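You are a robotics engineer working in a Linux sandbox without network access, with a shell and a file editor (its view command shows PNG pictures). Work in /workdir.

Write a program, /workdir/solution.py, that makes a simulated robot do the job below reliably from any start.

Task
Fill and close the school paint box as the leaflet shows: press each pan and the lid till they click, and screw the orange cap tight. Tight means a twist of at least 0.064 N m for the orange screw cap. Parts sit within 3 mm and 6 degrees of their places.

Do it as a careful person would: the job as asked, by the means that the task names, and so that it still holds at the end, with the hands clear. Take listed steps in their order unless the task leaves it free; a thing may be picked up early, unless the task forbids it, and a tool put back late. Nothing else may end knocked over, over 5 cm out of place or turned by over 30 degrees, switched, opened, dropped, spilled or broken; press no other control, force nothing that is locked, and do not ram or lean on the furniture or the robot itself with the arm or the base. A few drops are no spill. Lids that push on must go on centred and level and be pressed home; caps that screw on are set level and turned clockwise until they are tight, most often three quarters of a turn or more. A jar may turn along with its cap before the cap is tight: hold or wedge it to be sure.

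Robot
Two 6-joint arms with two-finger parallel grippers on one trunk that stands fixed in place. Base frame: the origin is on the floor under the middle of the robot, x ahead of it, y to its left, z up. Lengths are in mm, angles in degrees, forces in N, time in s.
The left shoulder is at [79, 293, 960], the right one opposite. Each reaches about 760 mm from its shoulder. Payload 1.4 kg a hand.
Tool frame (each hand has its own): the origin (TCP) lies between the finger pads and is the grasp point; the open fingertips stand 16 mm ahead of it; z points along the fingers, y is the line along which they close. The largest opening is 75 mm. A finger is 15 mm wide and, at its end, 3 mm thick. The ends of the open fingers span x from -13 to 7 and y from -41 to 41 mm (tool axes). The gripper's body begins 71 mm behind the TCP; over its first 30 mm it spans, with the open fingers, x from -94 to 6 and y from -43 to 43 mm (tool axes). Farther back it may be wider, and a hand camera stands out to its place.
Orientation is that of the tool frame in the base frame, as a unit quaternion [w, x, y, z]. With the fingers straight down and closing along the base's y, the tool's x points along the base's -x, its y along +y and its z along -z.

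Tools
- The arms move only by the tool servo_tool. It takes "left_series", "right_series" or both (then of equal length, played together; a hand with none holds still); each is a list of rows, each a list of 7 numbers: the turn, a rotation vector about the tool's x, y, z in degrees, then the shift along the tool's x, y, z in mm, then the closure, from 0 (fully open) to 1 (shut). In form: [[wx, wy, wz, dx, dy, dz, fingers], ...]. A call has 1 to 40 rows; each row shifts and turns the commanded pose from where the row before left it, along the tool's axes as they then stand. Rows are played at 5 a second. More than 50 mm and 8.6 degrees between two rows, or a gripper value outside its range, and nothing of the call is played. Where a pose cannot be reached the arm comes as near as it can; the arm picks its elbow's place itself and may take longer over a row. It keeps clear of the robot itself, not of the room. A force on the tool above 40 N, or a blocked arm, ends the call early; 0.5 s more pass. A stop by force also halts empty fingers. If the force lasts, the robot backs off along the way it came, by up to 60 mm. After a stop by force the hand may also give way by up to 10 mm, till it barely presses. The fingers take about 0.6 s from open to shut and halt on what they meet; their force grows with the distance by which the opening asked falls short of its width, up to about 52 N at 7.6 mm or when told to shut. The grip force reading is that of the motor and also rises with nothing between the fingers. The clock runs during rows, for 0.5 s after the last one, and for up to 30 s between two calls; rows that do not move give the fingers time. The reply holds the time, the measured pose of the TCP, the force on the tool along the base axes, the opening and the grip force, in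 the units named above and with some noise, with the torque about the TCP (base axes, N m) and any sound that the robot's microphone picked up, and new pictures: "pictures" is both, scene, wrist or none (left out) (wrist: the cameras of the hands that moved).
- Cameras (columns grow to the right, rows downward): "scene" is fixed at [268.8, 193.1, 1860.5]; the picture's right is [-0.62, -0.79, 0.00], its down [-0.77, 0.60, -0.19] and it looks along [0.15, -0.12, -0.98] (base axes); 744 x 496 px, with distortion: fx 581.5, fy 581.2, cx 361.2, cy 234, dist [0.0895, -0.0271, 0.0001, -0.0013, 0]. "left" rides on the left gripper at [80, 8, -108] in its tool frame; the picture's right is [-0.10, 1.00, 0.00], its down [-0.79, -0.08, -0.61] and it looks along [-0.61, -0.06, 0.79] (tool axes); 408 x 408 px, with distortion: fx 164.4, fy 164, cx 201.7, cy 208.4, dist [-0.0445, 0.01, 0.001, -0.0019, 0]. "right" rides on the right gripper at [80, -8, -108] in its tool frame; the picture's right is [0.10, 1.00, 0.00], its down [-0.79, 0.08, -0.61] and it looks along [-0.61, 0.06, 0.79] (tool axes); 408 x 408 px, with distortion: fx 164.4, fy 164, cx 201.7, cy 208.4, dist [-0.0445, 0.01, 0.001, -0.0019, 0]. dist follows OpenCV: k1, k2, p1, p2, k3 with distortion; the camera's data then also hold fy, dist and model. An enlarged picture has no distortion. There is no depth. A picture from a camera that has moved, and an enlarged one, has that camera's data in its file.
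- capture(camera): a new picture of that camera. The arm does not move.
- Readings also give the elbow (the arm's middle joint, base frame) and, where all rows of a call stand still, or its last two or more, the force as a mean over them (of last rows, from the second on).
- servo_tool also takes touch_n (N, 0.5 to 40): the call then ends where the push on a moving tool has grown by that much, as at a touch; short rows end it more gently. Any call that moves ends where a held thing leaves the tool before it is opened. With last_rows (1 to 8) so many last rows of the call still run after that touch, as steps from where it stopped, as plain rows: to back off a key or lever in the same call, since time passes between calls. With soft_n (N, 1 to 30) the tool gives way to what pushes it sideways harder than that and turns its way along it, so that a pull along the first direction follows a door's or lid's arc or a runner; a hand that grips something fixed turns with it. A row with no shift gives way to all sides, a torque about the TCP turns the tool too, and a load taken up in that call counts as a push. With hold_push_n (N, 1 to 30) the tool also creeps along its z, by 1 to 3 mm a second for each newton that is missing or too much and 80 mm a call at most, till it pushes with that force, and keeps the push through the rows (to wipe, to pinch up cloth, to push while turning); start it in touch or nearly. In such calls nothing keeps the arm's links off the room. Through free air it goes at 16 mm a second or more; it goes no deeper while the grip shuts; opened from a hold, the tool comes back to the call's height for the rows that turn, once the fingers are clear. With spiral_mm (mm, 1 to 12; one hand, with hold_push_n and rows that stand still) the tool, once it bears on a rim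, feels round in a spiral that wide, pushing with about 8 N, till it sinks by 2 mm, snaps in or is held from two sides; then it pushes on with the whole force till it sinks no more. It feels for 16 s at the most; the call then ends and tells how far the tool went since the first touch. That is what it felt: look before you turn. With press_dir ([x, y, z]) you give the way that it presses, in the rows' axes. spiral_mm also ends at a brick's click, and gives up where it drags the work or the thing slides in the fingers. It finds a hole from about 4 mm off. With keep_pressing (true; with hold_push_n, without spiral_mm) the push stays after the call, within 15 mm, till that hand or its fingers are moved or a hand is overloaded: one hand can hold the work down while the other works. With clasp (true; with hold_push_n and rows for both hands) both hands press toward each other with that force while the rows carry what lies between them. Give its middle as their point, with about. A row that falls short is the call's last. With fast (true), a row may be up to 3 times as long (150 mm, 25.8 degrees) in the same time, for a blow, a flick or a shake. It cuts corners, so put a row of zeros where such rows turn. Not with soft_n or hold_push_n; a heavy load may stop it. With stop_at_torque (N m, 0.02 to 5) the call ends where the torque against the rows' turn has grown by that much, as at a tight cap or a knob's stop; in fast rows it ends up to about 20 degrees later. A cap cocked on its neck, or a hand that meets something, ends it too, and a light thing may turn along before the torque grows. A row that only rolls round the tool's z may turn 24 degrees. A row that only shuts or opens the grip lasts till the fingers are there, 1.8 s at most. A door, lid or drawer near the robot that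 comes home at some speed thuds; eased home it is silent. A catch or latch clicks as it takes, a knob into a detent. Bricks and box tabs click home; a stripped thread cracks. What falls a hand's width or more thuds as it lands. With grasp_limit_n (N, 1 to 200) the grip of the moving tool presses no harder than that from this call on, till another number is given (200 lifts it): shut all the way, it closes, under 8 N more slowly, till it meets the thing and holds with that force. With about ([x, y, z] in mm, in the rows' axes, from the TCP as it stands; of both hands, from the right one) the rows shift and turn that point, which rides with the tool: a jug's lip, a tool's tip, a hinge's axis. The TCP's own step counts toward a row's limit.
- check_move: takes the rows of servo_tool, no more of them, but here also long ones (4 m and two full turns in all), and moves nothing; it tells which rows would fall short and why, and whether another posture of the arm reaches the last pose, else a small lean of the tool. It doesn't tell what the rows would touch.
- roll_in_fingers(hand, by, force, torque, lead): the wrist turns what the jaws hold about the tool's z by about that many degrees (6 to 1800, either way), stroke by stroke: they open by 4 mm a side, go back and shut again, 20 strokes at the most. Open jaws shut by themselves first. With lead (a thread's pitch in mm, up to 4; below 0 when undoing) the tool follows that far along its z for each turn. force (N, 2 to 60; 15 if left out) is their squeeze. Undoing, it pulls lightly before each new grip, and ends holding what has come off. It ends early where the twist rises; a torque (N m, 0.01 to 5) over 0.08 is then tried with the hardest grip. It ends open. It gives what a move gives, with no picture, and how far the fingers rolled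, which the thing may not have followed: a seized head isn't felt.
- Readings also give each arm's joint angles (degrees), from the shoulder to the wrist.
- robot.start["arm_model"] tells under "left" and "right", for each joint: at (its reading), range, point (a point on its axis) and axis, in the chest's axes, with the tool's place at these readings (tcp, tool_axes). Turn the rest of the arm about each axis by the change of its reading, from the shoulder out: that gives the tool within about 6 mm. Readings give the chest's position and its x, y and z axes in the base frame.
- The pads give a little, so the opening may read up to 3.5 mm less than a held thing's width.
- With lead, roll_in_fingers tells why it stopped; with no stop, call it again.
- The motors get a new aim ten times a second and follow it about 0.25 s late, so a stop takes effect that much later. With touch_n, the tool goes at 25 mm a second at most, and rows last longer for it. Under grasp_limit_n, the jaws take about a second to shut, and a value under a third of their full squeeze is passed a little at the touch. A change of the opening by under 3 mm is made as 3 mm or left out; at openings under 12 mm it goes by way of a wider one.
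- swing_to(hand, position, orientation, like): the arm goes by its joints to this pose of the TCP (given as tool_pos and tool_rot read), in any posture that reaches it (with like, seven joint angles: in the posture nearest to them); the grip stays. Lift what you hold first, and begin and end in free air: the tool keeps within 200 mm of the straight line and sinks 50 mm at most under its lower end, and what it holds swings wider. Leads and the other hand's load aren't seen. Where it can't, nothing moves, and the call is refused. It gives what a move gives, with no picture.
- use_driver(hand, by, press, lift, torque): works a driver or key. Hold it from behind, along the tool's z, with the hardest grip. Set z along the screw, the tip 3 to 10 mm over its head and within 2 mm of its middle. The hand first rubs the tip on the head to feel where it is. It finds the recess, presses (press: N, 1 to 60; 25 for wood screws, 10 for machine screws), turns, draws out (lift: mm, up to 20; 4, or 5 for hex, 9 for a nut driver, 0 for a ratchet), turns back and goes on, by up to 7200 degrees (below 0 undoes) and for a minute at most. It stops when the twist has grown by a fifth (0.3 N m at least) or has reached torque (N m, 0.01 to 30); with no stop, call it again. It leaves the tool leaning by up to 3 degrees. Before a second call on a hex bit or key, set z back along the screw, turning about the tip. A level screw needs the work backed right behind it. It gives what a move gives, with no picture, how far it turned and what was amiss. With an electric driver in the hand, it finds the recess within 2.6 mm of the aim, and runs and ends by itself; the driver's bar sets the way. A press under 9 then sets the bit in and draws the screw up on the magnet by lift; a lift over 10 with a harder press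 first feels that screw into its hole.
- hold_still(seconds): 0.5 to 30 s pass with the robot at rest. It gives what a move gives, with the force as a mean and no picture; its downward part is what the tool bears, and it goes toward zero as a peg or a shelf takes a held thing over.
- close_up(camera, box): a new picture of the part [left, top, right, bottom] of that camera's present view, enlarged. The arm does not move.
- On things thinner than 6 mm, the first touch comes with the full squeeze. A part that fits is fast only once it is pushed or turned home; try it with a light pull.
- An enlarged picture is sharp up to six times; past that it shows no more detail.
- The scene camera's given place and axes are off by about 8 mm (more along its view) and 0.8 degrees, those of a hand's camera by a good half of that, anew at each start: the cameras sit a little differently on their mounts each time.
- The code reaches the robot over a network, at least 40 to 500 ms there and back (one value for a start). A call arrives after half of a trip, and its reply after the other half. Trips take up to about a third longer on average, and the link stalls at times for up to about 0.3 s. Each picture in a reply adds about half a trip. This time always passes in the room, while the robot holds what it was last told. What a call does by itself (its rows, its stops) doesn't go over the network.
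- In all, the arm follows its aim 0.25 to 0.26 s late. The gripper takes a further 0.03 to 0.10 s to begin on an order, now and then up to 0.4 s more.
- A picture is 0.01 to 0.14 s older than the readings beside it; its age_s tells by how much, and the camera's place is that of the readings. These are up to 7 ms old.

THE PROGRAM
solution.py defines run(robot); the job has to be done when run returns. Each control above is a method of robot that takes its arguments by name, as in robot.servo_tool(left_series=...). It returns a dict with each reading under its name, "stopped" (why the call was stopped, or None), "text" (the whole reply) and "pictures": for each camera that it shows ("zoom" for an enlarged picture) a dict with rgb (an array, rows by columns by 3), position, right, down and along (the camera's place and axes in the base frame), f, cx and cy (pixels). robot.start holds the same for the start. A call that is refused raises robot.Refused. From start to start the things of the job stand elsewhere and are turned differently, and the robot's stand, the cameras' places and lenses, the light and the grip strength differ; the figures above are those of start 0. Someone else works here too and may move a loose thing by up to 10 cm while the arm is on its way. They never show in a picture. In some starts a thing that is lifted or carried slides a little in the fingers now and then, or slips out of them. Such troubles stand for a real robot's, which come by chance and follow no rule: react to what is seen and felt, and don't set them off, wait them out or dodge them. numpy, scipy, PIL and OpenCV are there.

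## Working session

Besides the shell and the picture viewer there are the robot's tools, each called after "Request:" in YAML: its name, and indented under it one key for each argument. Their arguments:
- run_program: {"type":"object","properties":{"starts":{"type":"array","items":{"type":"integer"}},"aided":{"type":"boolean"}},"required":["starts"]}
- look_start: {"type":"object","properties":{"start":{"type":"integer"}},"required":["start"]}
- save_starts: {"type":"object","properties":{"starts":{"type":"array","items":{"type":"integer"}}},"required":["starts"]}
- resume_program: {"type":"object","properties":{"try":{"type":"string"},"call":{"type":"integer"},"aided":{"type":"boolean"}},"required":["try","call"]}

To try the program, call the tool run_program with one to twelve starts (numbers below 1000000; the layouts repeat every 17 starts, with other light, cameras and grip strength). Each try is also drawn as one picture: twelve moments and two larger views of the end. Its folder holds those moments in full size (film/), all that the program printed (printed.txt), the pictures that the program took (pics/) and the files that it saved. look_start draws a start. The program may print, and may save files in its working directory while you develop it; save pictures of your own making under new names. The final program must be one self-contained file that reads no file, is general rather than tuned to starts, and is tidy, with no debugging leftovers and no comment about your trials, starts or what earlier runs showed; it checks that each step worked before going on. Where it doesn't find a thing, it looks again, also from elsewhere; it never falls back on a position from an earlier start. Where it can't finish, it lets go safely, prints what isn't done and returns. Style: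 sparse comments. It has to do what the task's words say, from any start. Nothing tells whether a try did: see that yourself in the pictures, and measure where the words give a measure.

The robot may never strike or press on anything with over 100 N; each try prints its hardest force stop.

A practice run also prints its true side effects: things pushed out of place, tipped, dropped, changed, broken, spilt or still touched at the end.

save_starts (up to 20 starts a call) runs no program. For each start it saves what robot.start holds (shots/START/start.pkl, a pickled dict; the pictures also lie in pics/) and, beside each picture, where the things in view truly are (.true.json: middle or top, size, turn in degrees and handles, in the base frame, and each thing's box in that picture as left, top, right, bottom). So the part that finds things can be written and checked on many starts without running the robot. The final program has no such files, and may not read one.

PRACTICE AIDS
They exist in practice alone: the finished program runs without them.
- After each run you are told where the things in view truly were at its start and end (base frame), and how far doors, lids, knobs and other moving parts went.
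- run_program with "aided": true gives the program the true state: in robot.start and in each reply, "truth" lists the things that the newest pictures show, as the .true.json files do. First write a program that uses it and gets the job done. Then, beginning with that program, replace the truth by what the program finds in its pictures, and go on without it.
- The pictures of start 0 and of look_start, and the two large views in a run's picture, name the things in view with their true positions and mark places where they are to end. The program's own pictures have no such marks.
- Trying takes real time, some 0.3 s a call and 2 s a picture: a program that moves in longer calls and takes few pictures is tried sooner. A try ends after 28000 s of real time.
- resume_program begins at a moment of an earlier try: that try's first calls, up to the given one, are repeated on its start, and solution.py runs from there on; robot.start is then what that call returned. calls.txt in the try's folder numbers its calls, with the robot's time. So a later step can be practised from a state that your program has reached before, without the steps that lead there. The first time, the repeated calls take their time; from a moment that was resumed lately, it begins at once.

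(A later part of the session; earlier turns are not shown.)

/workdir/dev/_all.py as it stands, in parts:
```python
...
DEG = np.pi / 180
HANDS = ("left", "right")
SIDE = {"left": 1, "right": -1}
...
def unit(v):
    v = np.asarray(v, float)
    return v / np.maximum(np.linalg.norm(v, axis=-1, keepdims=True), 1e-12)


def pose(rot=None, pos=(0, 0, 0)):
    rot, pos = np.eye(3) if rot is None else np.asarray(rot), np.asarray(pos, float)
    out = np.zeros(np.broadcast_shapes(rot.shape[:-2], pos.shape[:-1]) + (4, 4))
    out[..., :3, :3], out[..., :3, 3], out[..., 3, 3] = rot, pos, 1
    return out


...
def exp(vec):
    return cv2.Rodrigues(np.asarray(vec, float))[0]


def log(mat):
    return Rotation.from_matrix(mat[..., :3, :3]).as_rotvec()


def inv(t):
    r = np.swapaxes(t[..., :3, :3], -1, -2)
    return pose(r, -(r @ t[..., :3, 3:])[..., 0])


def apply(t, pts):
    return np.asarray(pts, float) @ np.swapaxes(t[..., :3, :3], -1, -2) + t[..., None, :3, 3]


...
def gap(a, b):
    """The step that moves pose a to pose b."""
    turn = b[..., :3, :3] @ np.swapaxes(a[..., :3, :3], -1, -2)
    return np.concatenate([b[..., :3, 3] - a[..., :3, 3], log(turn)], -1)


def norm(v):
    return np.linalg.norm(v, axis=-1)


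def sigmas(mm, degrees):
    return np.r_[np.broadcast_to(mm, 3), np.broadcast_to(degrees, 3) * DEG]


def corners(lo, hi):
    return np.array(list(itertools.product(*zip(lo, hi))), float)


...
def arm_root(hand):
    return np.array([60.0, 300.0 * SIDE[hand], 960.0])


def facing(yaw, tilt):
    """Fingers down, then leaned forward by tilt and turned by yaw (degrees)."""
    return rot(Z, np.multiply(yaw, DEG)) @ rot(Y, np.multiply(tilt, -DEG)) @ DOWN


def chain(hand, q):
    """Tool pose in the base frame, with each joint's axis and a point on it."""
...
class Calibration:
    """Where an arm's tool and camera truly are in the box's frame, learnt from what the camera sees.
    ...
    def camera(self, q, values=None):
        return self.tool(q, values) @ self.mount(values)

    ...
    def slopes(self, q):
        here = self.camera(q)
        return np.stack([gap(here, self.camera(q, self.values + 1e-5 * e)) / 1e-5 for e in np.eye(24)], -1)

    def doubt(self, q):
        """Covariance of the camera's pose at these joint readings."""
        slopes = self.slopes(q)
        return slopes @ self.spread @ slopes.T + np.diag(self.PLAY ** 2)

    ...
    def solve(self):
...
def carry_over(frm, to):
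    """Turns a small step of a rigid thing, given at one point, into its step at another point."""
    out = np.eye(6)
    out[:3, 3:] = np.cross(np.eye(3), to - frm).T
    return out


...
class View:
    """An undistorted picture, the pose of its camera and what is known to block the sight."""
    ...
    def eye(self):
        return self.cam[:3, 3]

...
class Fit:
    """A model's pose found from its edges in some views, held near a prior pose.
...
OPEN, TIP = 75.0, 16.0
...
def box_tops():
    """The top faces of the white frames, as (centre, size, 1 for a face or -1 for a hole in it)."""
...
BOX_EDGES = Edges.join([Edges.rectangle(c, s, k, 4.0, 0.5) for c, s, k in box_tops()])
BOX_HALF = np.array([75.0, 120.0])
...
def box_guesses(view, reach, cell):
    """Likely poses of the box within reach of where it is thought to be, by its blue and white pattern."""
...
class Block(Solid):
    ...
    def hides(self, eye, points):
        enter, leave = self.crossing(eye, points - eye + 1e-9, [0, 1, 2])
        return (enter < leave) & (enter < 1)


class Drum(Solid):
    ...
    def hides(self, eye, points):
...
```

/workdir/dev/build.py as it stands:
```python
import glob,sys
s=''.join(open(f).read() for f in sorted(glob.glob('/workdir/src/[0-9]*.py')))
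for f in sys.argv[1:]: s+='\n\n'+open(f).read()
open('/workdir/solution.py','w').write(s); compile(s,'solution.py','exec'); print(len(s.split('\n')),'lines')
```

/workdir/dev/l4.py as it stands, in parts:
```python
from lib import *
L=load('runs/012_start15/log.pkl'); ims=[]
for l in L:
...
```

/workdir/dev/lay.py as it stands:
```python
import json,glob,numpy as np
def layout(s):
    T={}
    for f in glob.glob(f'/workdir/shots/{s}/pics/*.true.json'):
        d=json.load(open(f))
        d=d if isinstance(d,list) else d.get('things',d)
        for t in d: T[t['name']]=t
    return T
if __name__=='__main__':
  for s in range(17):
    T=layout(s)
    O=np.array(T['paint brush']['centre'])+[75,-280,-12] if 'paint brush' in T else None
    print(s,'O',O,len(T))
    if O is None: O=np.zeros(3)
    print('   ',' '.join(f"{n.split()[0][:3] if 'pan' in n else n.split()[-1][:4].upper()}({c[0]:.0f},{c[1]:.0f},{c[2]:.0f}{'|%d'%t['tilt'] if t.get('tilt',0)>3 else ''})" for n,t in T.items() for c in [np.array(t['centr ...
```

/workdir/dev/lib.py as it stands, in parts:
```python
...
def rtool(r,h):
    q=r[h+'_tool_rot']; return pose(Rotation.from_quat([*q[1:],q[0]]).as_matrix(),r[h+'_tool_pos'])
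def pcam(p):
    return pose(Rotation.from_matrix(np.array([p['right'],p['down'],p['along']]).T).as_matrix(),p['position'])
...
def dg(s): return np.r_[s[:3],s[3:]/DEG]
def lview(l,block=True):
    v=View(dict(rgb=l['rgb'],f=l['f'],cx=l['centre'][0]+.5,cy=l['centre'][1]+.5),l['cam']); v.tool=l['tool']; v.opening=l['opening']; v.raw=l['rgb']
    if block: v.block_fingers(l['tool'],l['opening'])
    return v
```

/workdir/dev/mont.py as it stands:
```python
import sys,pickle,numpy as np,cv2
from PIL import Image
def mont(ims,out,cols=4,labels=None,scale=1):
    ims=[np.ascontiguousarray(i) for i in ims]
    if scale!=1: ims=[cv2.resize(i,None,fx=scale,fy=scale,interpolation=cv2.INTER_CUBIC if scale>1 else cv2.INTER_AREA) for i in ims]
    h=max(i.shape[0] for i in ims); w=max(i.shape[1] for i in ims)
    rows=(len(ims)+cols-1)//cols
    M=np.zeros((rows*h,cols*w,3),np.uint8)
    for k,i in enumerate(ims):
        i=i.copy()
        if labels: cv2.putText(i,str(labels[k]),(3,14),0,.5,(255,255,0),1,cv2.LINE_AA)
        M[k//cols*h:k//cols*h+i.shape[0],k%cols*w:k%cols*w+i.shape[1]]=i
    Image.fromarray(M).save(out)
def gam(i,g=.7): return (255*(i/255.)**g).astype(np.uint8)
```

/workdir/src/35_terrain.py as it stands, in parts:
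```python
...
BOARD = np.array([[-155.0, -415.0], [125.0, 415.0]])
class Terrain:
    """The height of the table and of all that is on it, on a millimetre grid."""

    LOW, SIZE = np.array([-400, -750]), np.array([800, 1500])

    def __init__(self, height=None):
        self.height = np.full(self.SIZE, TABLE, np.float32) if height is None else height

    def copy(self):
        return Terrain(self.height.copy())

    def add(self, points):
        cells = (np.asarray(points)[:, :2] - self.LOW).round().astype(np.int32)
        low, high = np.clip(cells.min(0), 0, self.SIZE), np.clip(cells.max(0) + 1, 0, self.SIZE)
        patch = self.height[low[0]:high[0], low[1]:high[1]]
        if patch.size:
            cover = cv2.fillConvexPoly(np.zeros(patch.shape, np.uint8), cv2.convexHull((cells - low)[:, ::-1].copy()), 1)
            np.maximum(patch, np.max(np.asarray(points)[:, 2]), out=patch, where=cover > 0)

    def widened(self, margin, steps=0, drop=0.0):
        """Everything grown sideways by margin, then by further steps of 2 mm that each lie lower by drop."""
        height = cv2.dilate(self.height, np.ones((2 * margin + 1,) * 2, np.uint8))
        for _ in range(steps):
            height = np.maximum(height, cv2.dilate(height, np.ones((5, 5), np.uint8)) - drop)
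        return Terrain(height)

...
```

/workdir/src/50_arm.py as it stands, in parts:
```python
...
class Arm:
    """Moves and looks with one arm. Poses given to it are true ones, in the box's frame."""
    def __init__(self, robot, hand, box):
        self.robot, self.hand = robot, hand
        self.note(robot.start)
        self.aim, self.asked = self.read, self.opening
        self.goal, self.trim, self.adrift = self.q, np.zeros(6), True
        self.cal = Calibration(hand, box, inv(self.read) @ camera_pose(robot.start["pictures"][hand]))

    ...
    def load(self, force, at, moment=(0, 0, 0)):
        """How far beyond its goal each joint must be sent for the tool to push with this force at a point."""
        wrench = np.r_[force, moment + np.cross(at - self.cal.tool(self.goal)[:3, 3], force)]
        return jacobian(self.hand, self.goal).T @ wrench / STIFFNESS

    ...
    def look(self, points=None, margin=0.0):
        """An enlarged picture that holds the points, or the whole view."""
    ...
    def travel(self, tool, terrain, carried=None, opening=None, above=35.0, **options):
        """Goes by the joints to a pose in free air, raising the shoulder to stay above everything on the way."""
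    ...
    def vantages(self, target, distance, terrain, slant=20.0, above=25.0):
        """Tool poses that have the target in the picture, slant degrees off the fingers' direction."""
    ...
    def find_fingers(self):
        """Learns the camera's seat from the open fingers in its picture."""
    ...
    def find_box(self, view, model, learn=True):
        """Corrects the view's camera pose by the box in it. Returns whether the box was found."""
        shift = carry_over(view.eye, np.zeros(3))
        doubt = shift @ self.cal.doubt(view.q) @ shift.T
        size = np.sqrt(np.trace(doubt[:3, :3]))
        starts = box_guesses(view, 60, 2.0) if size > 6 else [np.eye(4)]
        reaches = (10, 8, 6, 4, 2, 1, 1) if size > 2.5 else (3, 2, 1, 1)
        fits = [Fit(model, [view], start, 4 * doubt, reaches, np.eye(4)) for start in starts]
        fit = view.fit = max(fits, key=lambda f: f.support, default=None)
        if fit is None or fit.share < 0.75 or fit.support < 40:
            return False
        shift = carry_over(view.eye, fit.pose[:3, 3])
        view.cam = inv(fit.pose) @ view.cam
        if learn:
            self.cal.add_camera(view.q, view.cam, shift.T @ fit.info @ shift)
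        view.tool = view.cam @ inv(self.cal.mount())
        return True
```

View /workdir/pics/a.png

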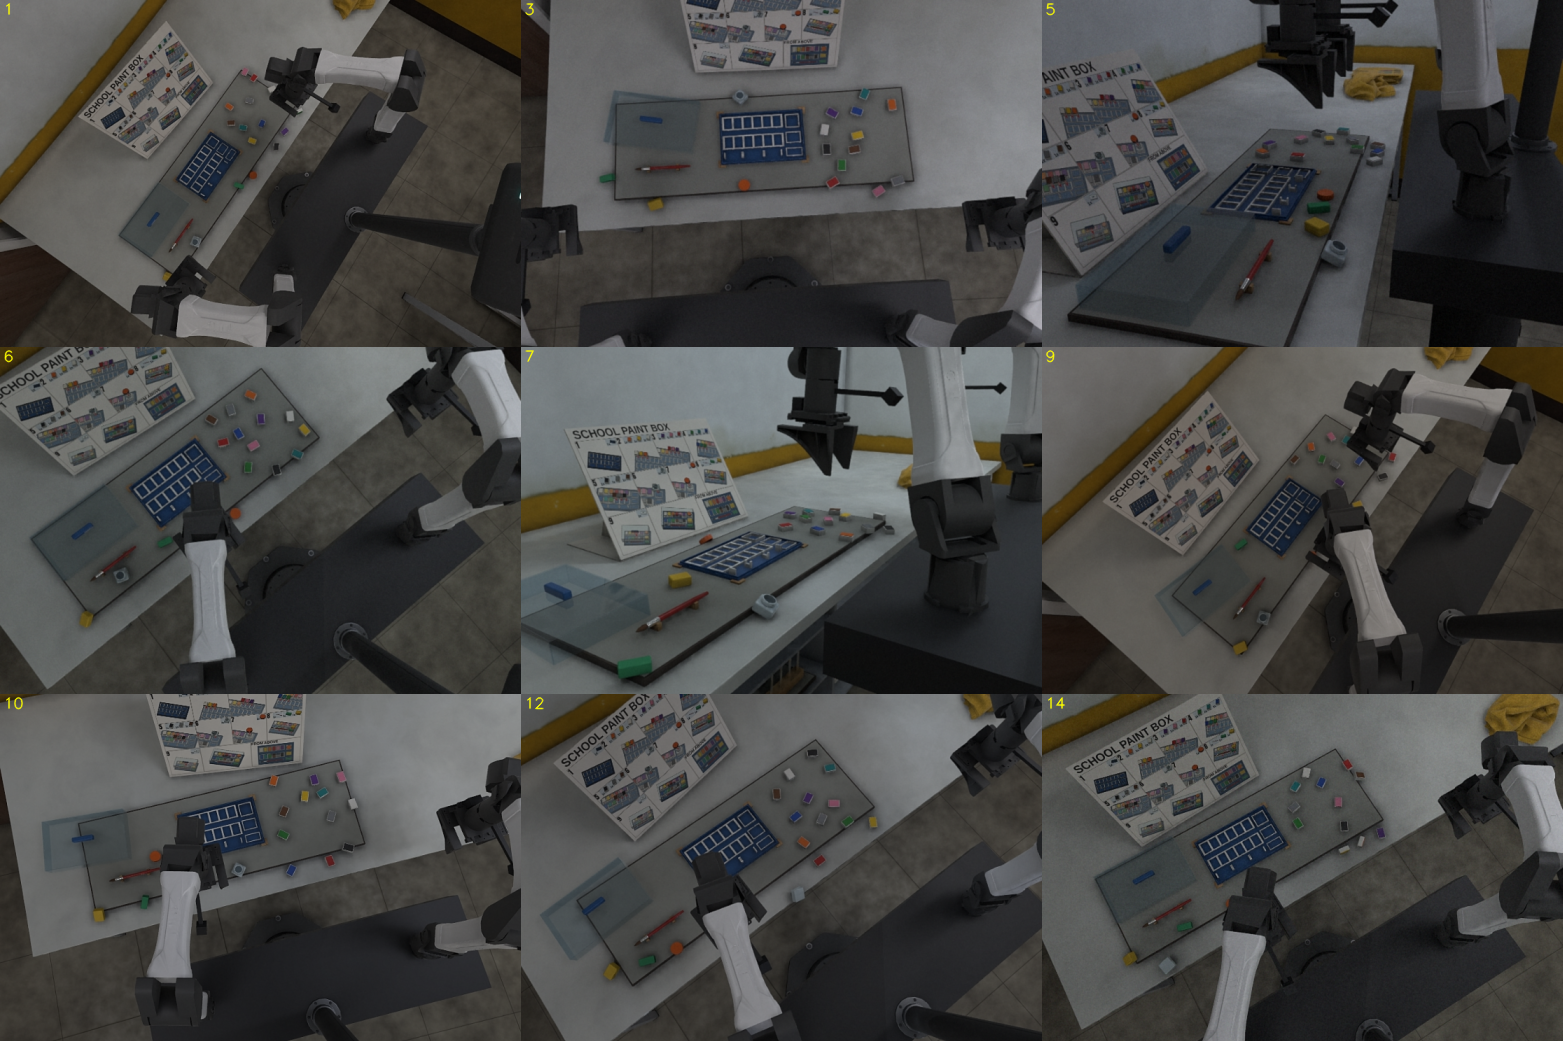

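View /workdir/pics/b.png

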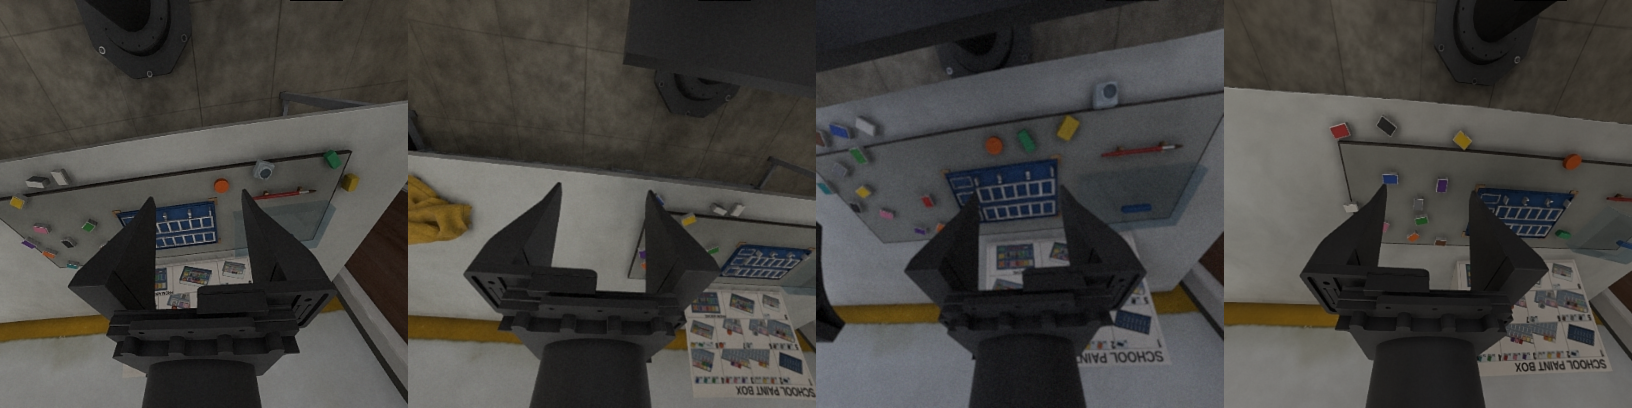

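```bash
cd /workdir && python - <<'E'
import re
s=open('src/35_terrain.py').read()
s=s.replace("LOW, SIZE = np.array([-400, -750]), np.array([800, 1500])","LOW, SIZE = np.array([-480, -720]), np.array([800, 1440])")
s+='''

def furniture(box):
    """The fixed things around the empty box, whose pose in the base frame is given."""
    terrain = Terrain()
    terrain.add(corners((*BOARD[0], 0), (*BOARD[1], 0)))
    terrain.add(corners((152, -200, 0), (300, 200, 250)))  # the leaflet on its stand
    terrain.add(apply(inv(box), corners((-200, -520, 0), (150, 520, 895))))  # the robot's trunk
    for hand in HANDS:
        terrain.add(apply(inv(box), arm_root(hand) + corners((-55, -55, 0), (55, 55, 80))))
    terrain.add(corners((*-BOX_HALF, 0), (*BOX_HALF, 6)))
    for side, (near, far) in itertools.product((-1, 1), (((72, -120), BOX_HALF), ((-75, 117), BOX_HALF))):
        terrain.add(corners((*near, 0), (*far, 12)) * (side, side, 1))
    for centre, size, kind in box_tops():
        if kind > 0:
            terrain.add(centre + corners((*-size / 2, 0), (*size / 2, 0)))
    return terrain
'''
open('src/35_terrain.py','w').write(s)
E
cat > src/60_bench.py <<'E'


# ---------------------------------------------------------------- the bench and what is on it

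IN_FRONT = (500.0, 40.0, 752.0)  # the middle of the table area in which the box is looked for


class Failure(Exception):
    pass


class Bench:
    """Both arms, and what is known of the things in front of them."""

    def __init__(self, robot):
        self.robot, self.parts = robot, []
        self.arms = [Arm(robot, hand, pose(None, IN_FRONT)) for hand in HANDS]
        self.fixed = furniture(pose(None, IN_FRONT))
        self.unknown = corners((-450, -700, 0), (300, 700, 60))

    def terrain(self, without=None):
        terrain = self.fixed.copy()
        if self.unknown is not None:
            terrain.add(self.unknown)
        for part in self.parts:
            if part is not without and part.holder is None:
                part.cover(terrain)
        return terrain

    def airspace(self):
        return self.terrain().widened(10)

    def park(self, arm):
        side = SIDE[arm.hand]
        if not arm.parked:
            arm.travel(inv(arm.cal.box) @ pose(facing(side * 50, 10), (245, side * 520, 930)), self.airspace(), opening=OPEN)
        arm.parked = True

    def use(self, arm):
        for other in self.arms:
            if other is not arm:
                self.park(other)
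        arm.parked = False
        return arm

    def nearest_arm(self, point):
        return self.arms[int(apply(self.arms[0].cal.box, [point])[0, 1] < 0)]

    def go_and_see(self, arm, point, distance, earlier=(), lean=-Z):
        """Takes the arm to where it sees the point, steeply and unlike the earlier lines of sight."""
        terrain, options = self.airspace(), []
        for scale, slant in itertools.product((1, 1.3, 1.7), (20, 5)):
            tools, sight, way = arm.vantages(point, scale * distance, terrain, slant)
            cost = 3 * (1 - sight @ lean) + way / 300 + 1.2 * (scale - 1) + (slant < 20) * 0.1
            for before in earlier:
                cost += np.exp(-(norm(sight - before) / 0.4) ** 2)
            options += zip(cost, tools, sight)
        if not options:
            raise Failure("there is no place to look from")
        _, tool, sight = min(options, key=lambda option: option[0])
        self.use(arm).travel(tool, terrain, opening=OPEN)
        return sight

    def box_edges(self, view, _=None):
        hidden = np.zeros(len(BOX_EDGES), bool)
        for part in self.parts:
            place = view.tool @ part.hold if part.holder is view.arm else part.pose
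            if norm(place[:2, 3]) < 220:
                hidden |= part.shape.hides(place, view.eye, BOX_EDGES.points)
        return BOX_EDGES[~hidden]

    def sight_box(self, arm):
        view = arm.look(corners((-62, -110, 10), (62, 110, 10)), 5)
        return arm.find_box(view, self.box_edges)

    def locate_box(self):
        earlier = []
        for arm, shift in zip(self.arms * 3, (0, 0, 150, -150, 300, -300)):
            earlier.append(self.go_and_see(arm, shift * Y, 380, earlier))
            wide = arm.look(shift * Y, 260)
            for guess in box_guesses(wide, 200 + abs(shift), 3.0):
                close = arm.look(apply(guess, corners((-62, -110, 10), (62, 110, 10))), 25)
                fit = Fit(self.box_edges, [close], guess, sigmas(15, 4), (10, 8, 6, 4, 2, 1, 1))
                if fit.share > 0.75 and fit.support > 100:
                    box = pose(None, IN_FRONT + fit.pose[:3, 3] * (1, 1, 0))
                    for each in self.arms:
                        each.cal.box = box
                    self.fixed = furniture(box)
                    return
        raise Failure("the box was not found")

    def start_up(self):
        for arm in self.arms:
            self.park(arm)
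            arm.find_fingers()
        self.locate_box()
        for arm in self.arms:
            earlier = []
            for distance in (260, 200, 380, 200, 260):
                earlier.append(self.go_and_see(arm, 0 * X, distance, earlier))
                self.sight_box(arm)
            if len(arm.cal.sightings) < 3:
                raise Failure(f"the {arm.hand} camera does not make out the box")
E
sed -i 's/self.goal, self.trim, self.adrift = self.q, np.zeros(6), True$/self.goal, self.trim, self.adrift, self.parked = self.q, np.zeros(6), True, False/' src/50_arm.py && grep -n "parked" src/50_arm.py
cat > dev/dbg.py <<'E'
import pickle,time
np.set_printoptions(precision=2,suppress=True,linewidth=200)
LOG=[]; TAG=['']
def dg(s): return np.r_[s[:3],s[3:]/DEG]
_init=View.__init__
def _i(self,pic,cam): _init(self,pic,cam); self.pic=pic
View.__init__=_i
_look=Arm.look
def _l(self,*a,**k):
    import inspect
    v=_look(self,*a,**k); v.tag=inspect.stack()[1].function; v.time=self.reply['time']; LOG.append(v); return v
Arm.look=_l
def save(**kw):
    out=[dict(tag=v.tag,jpg=cv2.imencode('.png',v.pic['rgb'])[1],f=v.f,centre=v.centre,cam=v.cam,tool=v.tool,opening=v.opening,hand=v.arm.hand,q=v.q,time=v.time,
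              final=v.arm.cal.camera(v.q),share=getattr(getattr(v,'fit',None),'share',None),**getattr(v,'extra',{})) for v in LOG]
    pickle.dump(out,open('log.pkl','wb')); pickle.dump(kw,open('extra.pkl','wb'))
E
cat > dev/y1.py <<'E'
def run(robot):
    t0=time.process_time()
    b=Bench(robot); b.start_up()
    print('box',b.arms[0].cal.box[:3,3],[(a.cal.box[:3,3]+a.cal.values[:3]) for a in b.arms],'cpu',round(time.process_time()-t0,1))
    for y in (380,230,80,-80,-230,-380):
        for x in (-145,40):
            p=np.array([x,y,0.]); a=b.nearest_arm(p); s=b.go_and_see(a,p,300); b.sight_box(a); v=a.look(p,125); v.extra=dict(point=p)
    print([(v.arm.hand[0],round(v.fit.share,2),v.fit.count) for v in LOG if getattr(v,'fit',None)])
    print([(a.cal.box[:3,3]+a.cal.values[:3]) for a in b.arms],'cpu',round(time.process_time()-t0,1))
    for a in b.arms: b.park(a)
    save()
E
python - <<'E'
s=open('/workdir/dev/lib.py').read()
s=s.replace("def lview(l,block=True):\n","def lview(l,block=True):\n    if 'rgb' not in l: l['rgb']=cv2.imdecode(l['jpg'],1)\n")
open('/workdir/dev/lib.py','w').write(s)
E
python dev/build.py dev/dbg.py dev/y1.py
```

```text
27:        self.goal, self.trim, self.adrift, self.parked = self.q, np.zeros(6), True, False
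1174 lines
```

Request:
run_program:
  starts: [11,5,14,13]

```text
start 11: the program ran to its end; ended at 109 s after 69 calls; force stops 0; side effects: none; picture: runs/019_start11/film.png
truly, at the start (base frame, mm): paint brush middle [500.0, 370.0, 764.0], turned -90.0 degrees; yellow dabber middle [411.0, 444.0, 758.0], turned -16.0 degrees; green eraser middle [426.0, 326.0, 759.0], turned -139.0 degrees; square water well middle [471.0, 257.0, 764.0], turned -72.0 degrees; white paint pan middle [669.0, -365.0, 747.0], turned -91.0 degrees; yellow paint pan middle [508.0, -217.0, 759.0], turned -42.0 degrees; orange paint pan middle [508.0, -292.0, 759.0], turned 4.0 degrees; red paint pan middle [410.0, -154.0, 754.0], turned 90.0 degrees; pink paint pan middle [652.0, -228.0, 759.0], turned 76.0 degrees; purple paint pan middle [506.0, -122.0, 759.0], turned 2.0 degrees; blue paint pan middle [557.0, -102.0, 759.0], turned 92.0 degrees; teal paint pan middle [398.0, -307.0, 751.0], turned 135.0 degrees; green paint pan middle [394.0, -103.0, 747.0], turned -97.0 degrees; brown paint pan middle [602.0, -140.0, 759.0], turned -177.0 degrees; grey paint pan middle [586.0, -240.0, 759.0], turned 62.0 degrees; black paint pan middle [427.0, -232.0, 759.0], turned 135.0 degrees
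truly, at the end (base frame, mm): paint brush middle [500.0, 370.0, 764.0], turned -90.0 degrees; yellow dabber middle [411.0, 444.0, 758.0], turned -16.0 degrees; green eraser middle [426.0, 326.0, 759.0], turned -139.0 degrees; square water well middle [471.0, 257.0, 764.0], turned -72.0 degrees; white paint pan middle [669.0, -365.0, 747.0], turned -91.0 degrees; yellow paint pan middle [508.0, -217.0, 759.0], turned -42.0 degrees; orange paint pan middle [508.0, -292.0, 759.0], turned 4.0 degrees; red paint pan middle [410.0, -154.0, 754.0], turned 90.0 degrees; pink paint pan middle [652.0, -228.0, 759.0], turned 76.0 degrees; purple paint pan middle [506.0, -122.0, 759.0], turned 2.0 degrees; blue paint pan middle [557.0, -102.0, 759.0], turned 92.0 degrees; teal paint pan middle [398.0, -307.0, 751.0], turned 135.0 degrees; green paint pan middle [394.0, -103.0, 747.0], turned -97.0 degrees; brown paint pan middle [602.0, -140.0, 759.0], turned -177.0 degrees; grey paint pan middle [586.0, -240.0, 759.0], turned 62.0 degrees; black paint pan middle [427.0, -232.0, 759.0], turned 135.0 degrees
box [555.4   89.84 752.  ] [array([589.36,  81.41, 750.2 ]), array([575.67,  84.49, 752.24])] cpu 4.3
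[('l', 0.99, 758), ('l', 0.97, 792), ('l', 0.99, 792), ('l', 0.97, 753), ('l', 0.99, 770), ('r', 0.98, 767), ('r', 0.92, 764), ('r', 0.98, 792), ('r', 0.97, 792), ('r', 0.94, 792), ('l', 0.0, 0), ('l', 0.0, 0), ('l', 0.47, 111), ('l', 0.98, 117), ('l', 0.99, 792), ('l', 0.99, 587), ('l', 0.57, 462), ('l', 0.99, 788), ('r', 0.41, 613), ('r', 0.62, 117), ('r', 0.0, 0), ('r', 0.54, 50)]
[array([588.49,  81.78, 751.24]), array([575.67,  84.49, 752.24])] cpu 6.1

start 5: the program ran to its end; ended at 115 s after 69 calls; force stops 0; side effects: none; picture: runs/019_start5/film.png
truly, at the start (base frame, mm): paint brush middle [351.0, 370.0, 764.0], turned -90.0 degrees; yellow dabber middle [294.0, 227.0, 761.0], turned -33.0 degrees; green eraser middle [307.0, 153.0, 759.0], turned 25.0 degrees; square water well middle [251.0, 290.0, 758.0], turned -1.0 degrees; white paint pan middle [238.0, -143.0, 747.0], turned -42.0 degrees; yellow paint pan middle [363.0, -236.0, 759.0], turned 21.0 degrees; orange paint pan middle [497.0, -99.0, 759.0], turned 52.0 degrees; red paint pan middle [410.0, -95.0, 759.0], turned -90.0 degrees; pink paint pan middle [434.0, -223.0, 759.0], turned 150.0 degrees; purple paint pan middle [500.0, -163.0, 759.0], turned -28.0 degrees; blue paint pan middle [237.0, -200.0, 747.0], turned 154.0 degrees; teal paint pan middle [341.0, -323.0, 759.0], turned -96.0 degrees; green paint pan middle [284.0, -184.0, 759.0], turned -88.0 degrees; brown paint pan middle [241.0, -255.0, 747.0], turned 65.0 degrees; grey paint pan middle [306.0, -251.0, 759.0], turned -147.0 degrees; black paint pan middle [402.0, -290.0, 759.0], turned -115.0 degrees
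truly, at the end (base frame, mm): paint brush middle [351.0, 370.0, 764.0], turned -90.0 degrees; yellow dabber middle [294.0, 227.0, 761.0], turned -33.0 degrees; green eraser middle [307.0, 153.0, 759.0], turned 25.0 degrees; square water well middle [251.0, 290.0, 758.0], turned -1.0 degrees; white paint pan middle [238.0, -143.0, 747.0], turned -42.0 degrees; yellow paint pan middle [363.0, -236.0, 759.0], turned 21.0 degrees; orange paint pan middle [497.0, -99.0, 759.0], turned 52.0 degrees; red paint pan middle [410.0, -95.0, 759.0], turned -90.0 degrees; pink paint pan middle [434.0, -223.0, 759.0], turned 150.0 degrees; purple paint pan middle [500.0, -163.0, 759.0], turned -28.0 degrees; blue paint pan middle [237.0, -200.0, 747.0], turned 154.0 degrees; teal paint pan middle [341.0, -323.0, 759.0], turned -96.0 degrees; green paint pan middle [284.0, -184.0, 759.0], turned -88.0 degrees; brown paint pan middle [241.0, -255.0, 747.0], turned 65.0 degrees; grey paint pan middle [306.0, -251.0, 759.0], turned -147.0 degrees; black paint pan middle [402.0, -290.0, 759.0], turned -115.0 degrees
box [427.87  93.49 752.  ] [array([420.82,  87.07, 749.46]), array([422.58,  94.49, 751.02])] cpu 3.3
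[('l', 0.97, 776), ('l', 0.95, 740), ('l', 0.98, 784), ('l', 0.91, 758), ('l', 0.96, 774), ('r', 0.99, 742), ('r', 0.97, 769), ('r', 0.99, 772), ('r', 0.99, 684), ('r', 0.99, 744), ('l', 0.98, 237), ('l', 0.0, 0), ('l', 0.99, 39), ('l', 0.98, 235), ('l', 0.97, 583), ('l', 0.97, 612), ('l', 0.96, 547), ('l', 0.96, 737), ('r', 0.43, 725), ('r', 0.55, 343), ('r', 0.0, 0), ('r', 0.0, 0)]
[array([420.39,  86.48, 751.15]), array([422.58,  94.49, 751.02])] cpu 5.1

start 14: the program ran to its end; ended at 100 s after 69 calls; force stops 0; side effects: none; picture: runs/019_start14/film.png
truly, at the start (base frame, mm): paint brush middle [500.0, 320.0, 764.0], turned -90.0 degrees; yellow dabber middle [442.0, 462.0, 758.0], turned -90.0 degrees; green eraser middle [442.0, 295.0, 759.0], turned -106.0 degrees; square water well middle [373.0, 383.0, 752.0], turned 103.0 degrees; white paint pan middle [671.0, -247.0, 759.0], turned -131.0 degrees; yellow paint pan middle [401.0, -217.0, 751.0], turned 169.0 degrees; orange paint pan middle [396.0, -275.0, 751.0], turned -139.0 degrees; red paint pan middle [628.0, -373.0, 759.0], turned 90.0 degrees; pink paint pan middle [537.0, -281.0, 759.0], turned 58.0 degrees; purple paint pan middle [389.0, -343.0, 747.0], turned 70.0 degrees; blue paint pan middle [619.0, -270.0, 759.0], turned 34.0 degrees; teal paint pan middle [649.0, -194.0, 759.0], turned -152.0 degrees; green paint pan middle [542.0, -139.0, 759.0], turned 92.0 degrees; brown paint pan middle [580.0, -386.0, 754.0], turned 161.0 degrees; grey paint pan middle [593.0, -156.0, 759.0], turned -169.0 degrees; black paint pan middle [462.0, -255.0, 759.0], turned -118.0 degrees
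truly, at the end (base frame, mm): paint brush middle [500.0, 320.0, 764.0], turned -90.0 degrees; yellow dabber middle [442.0, 462.0, 758.0], turned -90.0 degrees; green eraser middle [442.0, 295.0, 759.0], turned -106.0 degrees; square water well middle [373.0, 383.0, 752.0], turned 103.0 degrees; white paint pan middle [671.0, -247.0, 759.0], turned -131.0 degrees; yellow paint pan middle [401.0, -217.0, 751.0], turned 169.0 degrees; orange paint pan middle [396.0, -275.0, 751.0], turned -139.0 degrees; red paint pan middle [628.0, -373.0, 759.0], turned 90.0 degrees; pink paint pan middle [537.0, -281.0, 759.0], turned 58.0 degrees; purple paint pan middle [389.0, -343.0, 747.0], turned 70.0 degrees; blue paint pan middle [619.0, -270.0, 759.0], turned 34.0 degrees; teal paint pan middle [649.0, -194.0, 759.0], turned -152.0 degrees; green paint pan middle [542.0, -139.0, 759.0], turned 92.0 degrees; brown paint pan middle [580.0, -386.0, 754.0], turned 161.0 degrees; grey paint pan middle [593.0, -156.0, 759.0], turned -169.0 degrees; black paint pan middle [462.0, -255.0, 759.0], turned -118.0 degrees
box [585.56  36.47 752.  ] [array([557.47,  31.05, 753.7 ]), array([559.79,  46.22, 751.39])] cpu 3.6
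[('l', 0.99, 790), ('l', 0.95, 792), ('l', 0.98, 792), ('l', 0.4, 774), ('l', 0.39, 774), ('r', 0.98, 776), ('r', 0.96, 758), ('r', 0.94, 792), ('r', 0.98, 787), ('r', 0.98, 782), ('l', 0.0, 0), ('l', 0.0, 0), ('l', 0.35, 161), ('l', 0.99, 142), ('l', 0.53, 792), ('l', 0.98, 720), ('r', 0.98, 724), ('r', 0.57, 579), ('r', 0.44, 553), ('r', 0.31, 150), ('r', 0.0, 0), ('r', 0.57, 46)]
[array([557.45,  31.41, 753.3 ]), array([559.94,  46.53, 749.32])] cpu 5.4

start 13: the program ran to its end; ended at 110 s after 69 calls; force stops 0; side effects: none; picture: runs/019_start13/film.png
truly, at the start (base frame, mm): paint brush middle [451.0, 220.0, 764.0], turned -90.0 degrees; yellow dabber middle [372.0, 340.0, 761.0], turned 51.0 degrees; green eraser middle [378.0, 155.0, 759.0], turned 143.0 degrees; square water well middle [641.0, 42.0, 764.0], turned -110.0 degrees; white paint pan middle [384.0, -327.0, 759.0], turned -155.0 degrees; yellow paint pan middle [342.0, -251.0, 747.0], turned -60.0 degrees; orange paint pan middle [598.0, -277.0, 759.0], turned -150.0 degrees; red paint pan middle [501.0, -456.0, 759.0], turned -155.0 degrees; pink paint pan middle [589.0, -486.0, 755.0], turned 12.0 degrees; purple paint pan middle [350.0, -452.0, 747.0], turned -87.0 degrees; blue paint pan middle [545.0, -377.0, 759.0], turned 18.0 degrees; teal paint pan middle [597.0, -342.0, 759.0], turned -130.0 degrees; green paint pan middle [584.0, -433.0, 759.0], turned -55.0 degrees; brown paint pan middle [451.0, -238.0, 759.0], turned -137.0 degrees; grey paint pan middle [379.0, -382.0, 759.0], turned 179.0 degrees; black paint pan middle [484.0, -371.0, 759.0], turned -172.0 degrees
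truly, at the end (base frame, mm): paint brush middle [451.0, 220.0, 764.0], turned -90.0 degrees; yellow dabber middle [372.0, 340.0, 761.0], turned 51.0 degrees; green eraser middle [378.0, 155.0, 759.0], turned 143.0 degrees; square water well middle [641.0, 42.0, 764.0], turned -110.0 degrees; white paint pan middle [384.0, -327.0, 759.0], turned -155.0 degrees; yellow paint pan middle [342.0, -251.0, 747.0], turned -60.0 degrees; orange paint pan middle [598.0, -277.0, 759.0], turned -150.0 degrees; red paint pan middle [501.0, -456.0, 759.0], turned -155.0 degrees; pink paint pan middle [589.0, -486.0, 755.0], turned 12.0 degrees; purple paint pan middle [350.0, -452.0, 747.0], turned -87.0 degrees; blue paint pan middle [545.0, -377.0, 759.0], turned 18.0 degrees; teal paint pan middle [597.0, -342.0, 759.0], turned -130.0 degrees; green paint pan middle [584.0, -433.0, 759.0], turned -55.0 degrees; brown paint pan middle [451.0, -238.0, 759.0], turned -137.0 degrees; grey paint pan middle [379.0, -382.0, 759.0], turned 179.0 degrees; black paint pan middle [484.0, -371.0, 759.0], turned -172.0 degrees
box [548.23 -50.14 752.  ] [array([513.92, -64.72, 749.03]), array([551.91, -61.61, 751.47])] cpu 3.7
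[('l', 0.97, 758), ('l', 0.94, 753), ('l', 0.96, 780), ('l', 0.9, 792), ('l', 0.98, 751), ('r', 0.97, 652), ('r', 0.93, 791), ('r', 0.47, 792), ('r', 0.94, 744), ('r', 0.97, 792), ('l', 0.94, 6), ('l', 0.0, 0), ('l', 0.41, 536), ('l', 0.99, 330), ('l', 0.99, 704), ('l', 0.99, 534), ('r', 0.41, 787), ('r', 0.98, 792), ('r', 0.13, 377), ('r', 0.98, 496), ('r', 0.0, 0), ('r', 0.55, 260)]
[array([513.33, -65.29, 749.49]), array([550.47, -61.94, 753.32])] cpu 5.5
```

```bash
cd /workdir && cat > dev/r1.py <<'E'
from lib import *
from lay import layout
class FakeArm(Arm):
    def __init__(s,hand,box,seat): s.hand=hand; s.cal=Calibration(hand,box,seat)
def replay(run,verbose=True):
    L=load(run+'/log.pkl'); s=int(run.split('start')[-1]); st=load(f'shots/{s}/start.pkl')
    O=np.array(layout(s)['paint brush']['centre'])+[75,-280,-12]
    arms={h:FakeArm(h,pose(None,O+[15,-10,0]),inv(rtool(st,h))@pcam(st['pictures'][h])) for h in HANDS}
    for l in L:
        a=arms[l['hand']]; v=lview(l); v.q=l['q']; v.arm=a; l['v']=v
        if l['tag']=='find_fingers':
            v.tool=a.cal.tool(v.q); a.q=v.q; a.look=lambda *k:v; a.find_fingers()
        if l['tag']=='sight_box':
            v.cam=c0=a.cal.camera(v.q); sh=carry_over(v.eye,np.zeros(3)); d=sh@a.cal.doubt(v.q)@sh.T; t=time.time()
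            ok=a.find_box(v,lambda *_:BOX_EDGES)
            if verbose and v.fit and v.fit.count: print(a.hand[0],int(ok),round(v.fit.share,2),v.fit.count,'eye',c0[:3,3].round(),'miss',dg(gap(np.eye(4),v.fit.pose)).round(1),'sd',np.sqrt(np.diag(d))[:3].round(1),'box',(a.cal.box[:3,3]+a.cal.values[:3]-O).round(1),round(time.time()-t,1))
    for l in L: l['v'].cam=arms[l['hand']].cal.camera(l['q'])
    return L,arms,O
if __name__=='__main__':
    for r in sys.argv[1:]: print(r); replay(r)
E
python - <<'E'
s=open('/workdir/src/50_arm.py').read()
a=s.index("        size = np.sqrt(np.trace(doubt[:3, :3]))"); b=s.index("        shift = carry_over(view.eye, fit.pose[:3, 3])")
s=s[:a]+'''        fit = Fit(model, [view], np.eye(4), 4 * doubt, (4, 3, 2, 1, 1))
        if fit.share < 0.85 and fit.count > 150:
            for start in box_guesses(view, 50, 2.0)[:3]:
                wide = Fit(model, [view], start, 9 * doubt + np.diag(sigmas(4, 1) ** 2), (8, 6, 4, 2, 1, 1), np.eye(4))
                fit = max(fit, wide, key=lambda f: f.support)
        view.fit = fit
        if fit.share < 0.75 or fit.support < 60:
            return False
'''+s[b:]
open('/workdir/src/50_arm.py','w').write(s)
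E
python dev/r1.py runs/019_start14 runs/019_start13
```

```text
runs/019_start14
l 1 0.99 790 eye [-35. 114. 240.] miss [-13.9   5.   -1.4   1.3  -4.8  -1.8] sd [34.7 32.7 21. ] box [-13.1  -8.1  -1.4] 0.6
l 1 0.95 792 eye [-133.  -35.  153.] miss [-0.1 -3.9  3.1 -0.9 -0.6  0.4] sd [2.9 6.4 2.2] box [-17.9  -9.5  -0.2] 0.1
l 1 0.98 792 eye [-189.  109.  312.] miss [ 1.7 -1.4  2.2 -0.7  0.   0.1] sd [1.6 1.7 1. ] box [-17.5  -9.    1.6] 0.1
l 1 0.98 780 eye [ -2.  44. 260.] miss [ 3.7  1.1 -0.  -0.2 -0.3  0.1] sd [0.9 0.8 0.7] box [-16.   -9.    0.6] 0.1
l 1 0.98 780 eye [ -2.  44. 260.] miss [ 2.1  0.7 -0.2 -0.1 -0.1  0. ] sd [0.8 0.8 0.6] box [-15.8  -8.6   0.6] 0.1
r 1 0.98 776 eye [ -91. -147.  193.] miss [-6.9 22.2 10.5  1.6 -2.8 -1.5] sd [36.5 34.8 18.3] box [-10.5   2.8   1.2] 0.5
r 1 0.96 758 eye [-128.  -38.  149.] miss [-0.7  3.2  1.8  0.5 -0.6 -0. ] sd [1.4 2.9 1.3] box [-13.2   4.3   0.5] 0.1
r 1 0.94 792 eye [-310.   79.  203.] miss [ 0.3  0.8  2.8  0.2 -0.   0.1] sd [1.5 2.5 2.1] box [-14.5   4.3   3.9] 0.1
r 1 0.98 787 eye [  -3. -111.  237.] miss [ 0.1  0.8 -2.9 -0.  -0.4  0. ] sd [1.  1.1 1.1] box [-15.2   5.4   0.9] 0.1
r 1 0.98 782 eye [  -2. -110.  237.] miss [-0.5  2.  -0.8  0.1 -0.1  0.2] sd [0.8 0.8 0.7] box [-15.1   6.1  -0.6] 0.1
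l 0 0.73 154 eye [-144.  215.  303.] miss [-2.8 -3.2 -0.2 -0.4  0.3 -0.1] sd [1.3 1.4 1.1] box [-15.8  -8.6   0.6] 0.4
l 1 0.98 142 eye [ 33. 215. 306.] miss [-1.2  1.  -0.2  0.1  0.2 -0. ] sd [1.3 1.1 0.8] box [-15.7  -8.6   0.3] 0.1
l 1 0.99 792 eye [-152.   66.  302.] miss [-2.1 -4.1  0.9 -0.7  0.5 -0.1] sd [1.  1.3 1.1] box [-16.6  -8.3   0.4] 0.5
l 1 0.98 720 eye [-53. -13. 276.] miss [-0.5 -0.4  0.4 -0.2  0.1  0.1] sd [0.9 0.9 0.7] box [-16.8  -8.3   0.4] 0.1
r 1 0.98 723 eye [-162.  -58.  299.] miss [-2.9  1.1  0.9  0.3  0.1  0. ] sd [1.  1.  0.8] box [-15.    6.4  -2.7] 0.1
r 1 0.99 597 eye [  13. -166.  288.] miss [-1.  -2.5 -1.5 -0.2  0.1 -0. ] sd [1.  0.8 0.7] box [-15.3   6.1  -2.6] 0.1
r 1 0.98 553 eye [-154. -204.  298.] miss [-3.2 -1.2  0.1  0.1  0.  -0. ] sd [1.1 1.  1. ] box [-15.4   6.1  -1. ] 0.1
r 1 0.97 177 eye [  -7. -305.  288.] miss [-2.5 -2.5 -2.3 -0.1  0.1 -0.1] sd [1.1 0.9 1. ] box [-15.7   6.   -0.1] 0.4
r 0 0.64 54 eye [  14. -421.  297.] miss [ 1.7 -0.1 -0.3 -0.  -0.1 -0.1] sd [1.2 0.9 1.1] box [-15.7   6.   -0.1] 0.0
runs/019_start13
l 1 0.97 758 eye [  5.  65. 256.] miss [-4.1  4.7 -1.   1.  -0.4  3.2] sd [35.1 33.3 19.8] box [ 2.4 -9.1  1.7] 0.5
l 1 0.94 753 eye [-131.   36.  150.] miss [-16.   -8.   -1.   -2.   -0.6   0.2] sd [7.5 8.  4.9] box [-13.1  -4.7  -1.4] 0.5
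l 1 0.96 780 eye [-60. 245. 276.] miss [ 0.6 -1.2  2.6 -0.7  0.   0.1] sd [3.6 2.2 1.4] box [-12.7  -4.1  -0.1] 0.1
l 1 0.9 792 eye [-146.  -32.  132.] miss [-1.  -0.6  0.6  0.   0.1  0. ] sd [1.  1.  0.8] box [-12.2  -5.1  -2.6] 0.1
l 1 0.98 751 eye [ -6.  80. 245.] miss [ 0.2  0.8 -0.9 -0.  -0.   0.1] sd [0.9 0.9 0.7] box [-12.3  -5.   -3. ] 0.1
r 1 0.97 652 eye [  8.   9. 269.] miss [-21.5   2.4  -6.5  -0.9   6.3  -1.5] sd [35.1 33.3 17.3] box [25.4 -2.6 -3.3] 0.4
r 1 0.93 791 eye [-116.   32.  171.] miss [-2.6  0.6 -0.5  0.   0.4  0.6] sd [1.3 3.7 1.8] box [25.6 -2.  -0.6] 0.1
r 1 0.97 792 eye [ -39. -157.  350.] miss [-3.6 -1.6 -1.4 -0.3  0.2 -0. ] sd [1.4 1.4 1.4] box [25.4 -1.9 -1.9] 0.1
r 1 0.94 744 eye [-124.  -69.  155.] miss [-1.7  1.4 -1.1  0.1  0.1  0.2] sd [1.2 1.  0.8] box [25.4 -1.8 -2.2] 0.1
r 1 0.97 792 eye [  -4. -206.  175.] miss [ 1.5  1.3 -0.1  0.2 -0.2 -0.2] sd [1.  1.  0.8] box [25.4 -1.8 -0.7] 0.1
l 0 0.92 6 eye [-156.  359.  294.] miss [-0.  -0.1  0.  -0.  -0.  -0. ] sd [1.6 1.4 1.4] box [-12.3  -5.   -3. ] 0.0
l 1 0.99 533 eye [-146.  247.  293.] miss [-3.9 -1.6 -0.6  0.1  0.  -0.2] sd [1.3 1.1 1.4] box [-11.8  -5.7  -3. ] 0.1
l 1 0.99 330 eye [ 30. 244. 297.] miss [-0.8  0.5 -1.4  0.1 -0.  -0.1] sd [1.1 0.9 0.9] box [-11.9  -6.   -3.6] 0.1
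l 1 0.98 701 eye [-141.   94.  294.] miss [-0.9 -1.1  0.9 -0.2  0.1 -0.1] sd [0.9 0.9 0.8] box [-12.4  -5.7  -2.3] 0.1
l 1 0.99 534 eye [ 34. 207. 264.] miss [-0.5  0.3 -1.1  0.1  0.  -0.1] sd [0.9 0.8 0.7] box [-12.7  -5.7  -1.7] 0.1
r 1 0.97 788 eye [-141.  -93.  310.] miss [-3.9 -0.6 -0.8 -0.1  0.2  0. ] sd [1.  1.1 1. ] box [25.2 -1.8  0.4] 0.4
r 1 0.98 792 eye [  28. -132.  306.] miss [ 1.2 -1.9 -0.  -0.1 -0.  -0.1] sd [0.9 0.9 0.7] box [25.  -2.1  0.8] 0.1
r 1 0.98 386 eye [-140. -203.  308.] miss [-1.8 -2.3 -1.4 -0.2  0.2 -0.1] sd [1.1 1.  0.9] box [24.5 -2.2  1.3] 0.1
r 1 0.98 496 eye [  36. -243.  313.] miss [-0.2 -0.8 -0.5 -0.1 -0.1  0.1] sd [1.  0.9 0.8] box [24.2 -2.3  1.5] 0.1
r 1 0.97 274 eye [   3. -422.  309.] miss [ 0.2 -2.4 -1.7 -0.4  0.1  0.1] sd [1.3 0.9 1.1] box [23.7 -2.4  1.8] 0.3
```

```bash
cd /workdir && cat > dev/r2.py <<'E'
from r1 import *
from scipy.optimize import least_squares
D=[]
for r in sorted(glob.glob('runs/019_*')):
    L,arms,O=replay(r,False)
    for h,a in arms.items():
        qs=[l['q'] for l in L if l['hand']==h]; S=[]
        for q,cam,info in a.cal.sightings:
            i=[k for k,x in enumerate(qs) if abs(x-q).max()<1e-9][0]; j=i-1
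            while j>0 and abs(qs[j]-q).max()<.01: j-=1
            S.append((q,cam,info,np.tanh((q-qs[j])/.02)))
        D.append((h,a.cal.box,a.cal.seat,a.cal.values,a.cal.seat_info,a.cal.seat_sum,S))
pickle.dump(D,open('dev/cal.pkl','wb'))
E
python dev/r2.py; cat > dev/r3.py <<'E'
from lib import *
D=load('dev/cal.pkl')
def lin(d):
    h,box,seat,val,si,ss,S=d; c=Calibration(h,box,seat); c.values=val
    q,cam,info,sg=map(np.array,zip(*S)); J=c.slopes(q); r=gap(c.camera(q),cam)
    tool,axes,pts=chain(h,q); R=c.camera(q)[:,:3,:3]
    ex={}
    Jq=J[:,:,6:12]
    ex['backlash']=Jq*sg[:,None,:]*.3*DEG
    ex['gain']=Jq*(q-q.mean(0))[:,None,:]*.01
    ex['sin2']=np.concatenate([Jq*np.sin(2*q)[:,None,:],Jq*np.cos(2*q)[:,None,:]],-1)*.3*DEG
    ex['sag']=J[:,:,12:18]*.2*DEG/100
    ex['off']=J[:,:,6:9]*2*DEG
    ex['tiltbase']=J[:,:,3:5]*.5*DEG
    links=np.stack([unit(pts[:,2]-pts[:,1]),unit(pts[:,3]-pts[:,2]),unit(pts[:,4]-pts[:,3]),unit(pts[:,1]-pts[:,0])],-1)
    ex['links']=np.concatenate([links,0*links],1)*3
    ex['toolshift']=np.concatenate([tool[:,:3,:3],0*tool[:,:3,:3]],1)*10
    return J,r,info,ex,val,si,ss
LL=[lin(d) for d in D]
def ev(keys):
    tot=0; res=[]; n=0; co=[]
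    for J,r,info,ex,val,si,ss in LL:
        A=np.concatenate([J*Calibration.SPREAD]+[ex[k] for k in keys],-1); m=A.shape[-1]
        H=np.eye(m); g=np.zeros(m); g[:24]=-val/Calibration.SPREAD; s=Calibration.SPREAD[18:]
        H[18:24,18:24]+=si*np.outer(s,s); g[18:24]+=(ss-si@val[18:])*s
        H0,g0=H.copy(),g.copy()
        H=H+np.einsum('nia,nij,njb->ab',A,info,A); g=g+np.einsum('nia,nij,nj->a',A,info,r); x=np.linalg.solve(H,g)
        tot+=np.einsum('ni,nij,nj',r,info,r)-g@x+g0@np.linalg.solve(H0,g0)+np.linalg.slogdet(H)[1]; co.append(x[24:])
        for k in range(len(r)):
            x=np.linalg.solve(H-A[k].T@info[k]@A[k],g-A[k].T@info[k]@r[k]); res.append(r[k]-A[k]@x)
    res=np.array(res); print(keys,round(tot),np.median(abs(res),0)*1.48/sigmas(1,1)); return np.array(co)
ev([])
for k in LL[0][3]:
    c=ev([k]); print('     mean',c.mean(0),'sd',c.std(0))
E
python dev/r3.py
```

```text
[] 1215 [1.13 1.   0.79 0.18 0.16 0.1 ]
['backlash'] 1237 [0.94 0.94 0.82 0.22 0.18 0.08]
     mean [-0.21 -0.28 -0.39  0.01  0.13  0.03] sd [0.12 0.33 0.48 0.3  0.19 0.09]
['gain'] 1219 [1.04 1.03 0.71 0.24 0.17 0.11]
     mean [-0.17 -0.47 -0.81 -0.03  0.25  0.09] sd [0.31 0.39 0.43 0.26 0.25 0.04]
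['sin2'] 1219 [0.91 1.04 0.76 0.23 0.15 0.12]
     mean [ 0.11 -0.04  0.33  0.13  0.32 -0.08 -0.22  0.46  0.76 -0.08  0.27 -0.05] sd [0.69 0.26 0.35 0.39 0.31 0.18 0.49 0.44 0.53 0.38 0.33 0.21]
['sag'] 1226 [1.16 1.02 0.81 0.19 0.17 0.09]
     mean [ 0.    0.16 -0.05  0.38 -0.65  0.  ] sd [0.   0.18 0.39 0.54 0.46 0.  ]
['off'] 1237 [1.17 1.15 0.82 0.18 0.16 0.1 ]
     mean [-0.01  0.02 -0.39] sd [0.23 0.28 0.25]
['tiltbase'] 1115 [1.09 0.92 0.6  0.14 0.1  0.11]
     mean [-0.09  1.16] sd [0.54 0.19]
['links'] 1153 [1.07 0.98 0.82 0.18 0.14 0.1 ]
     mean [-0.66 -0.51 -0.19  0.29] sd [0.52 0.33 0.36 0.4 ]
['toolshift'] 1311 [1.22 1.07 0.88 0.2  0.18 0.11]
     mean [-0.05  0.03  0.06] sd [0.13 0.06 0.12]
```

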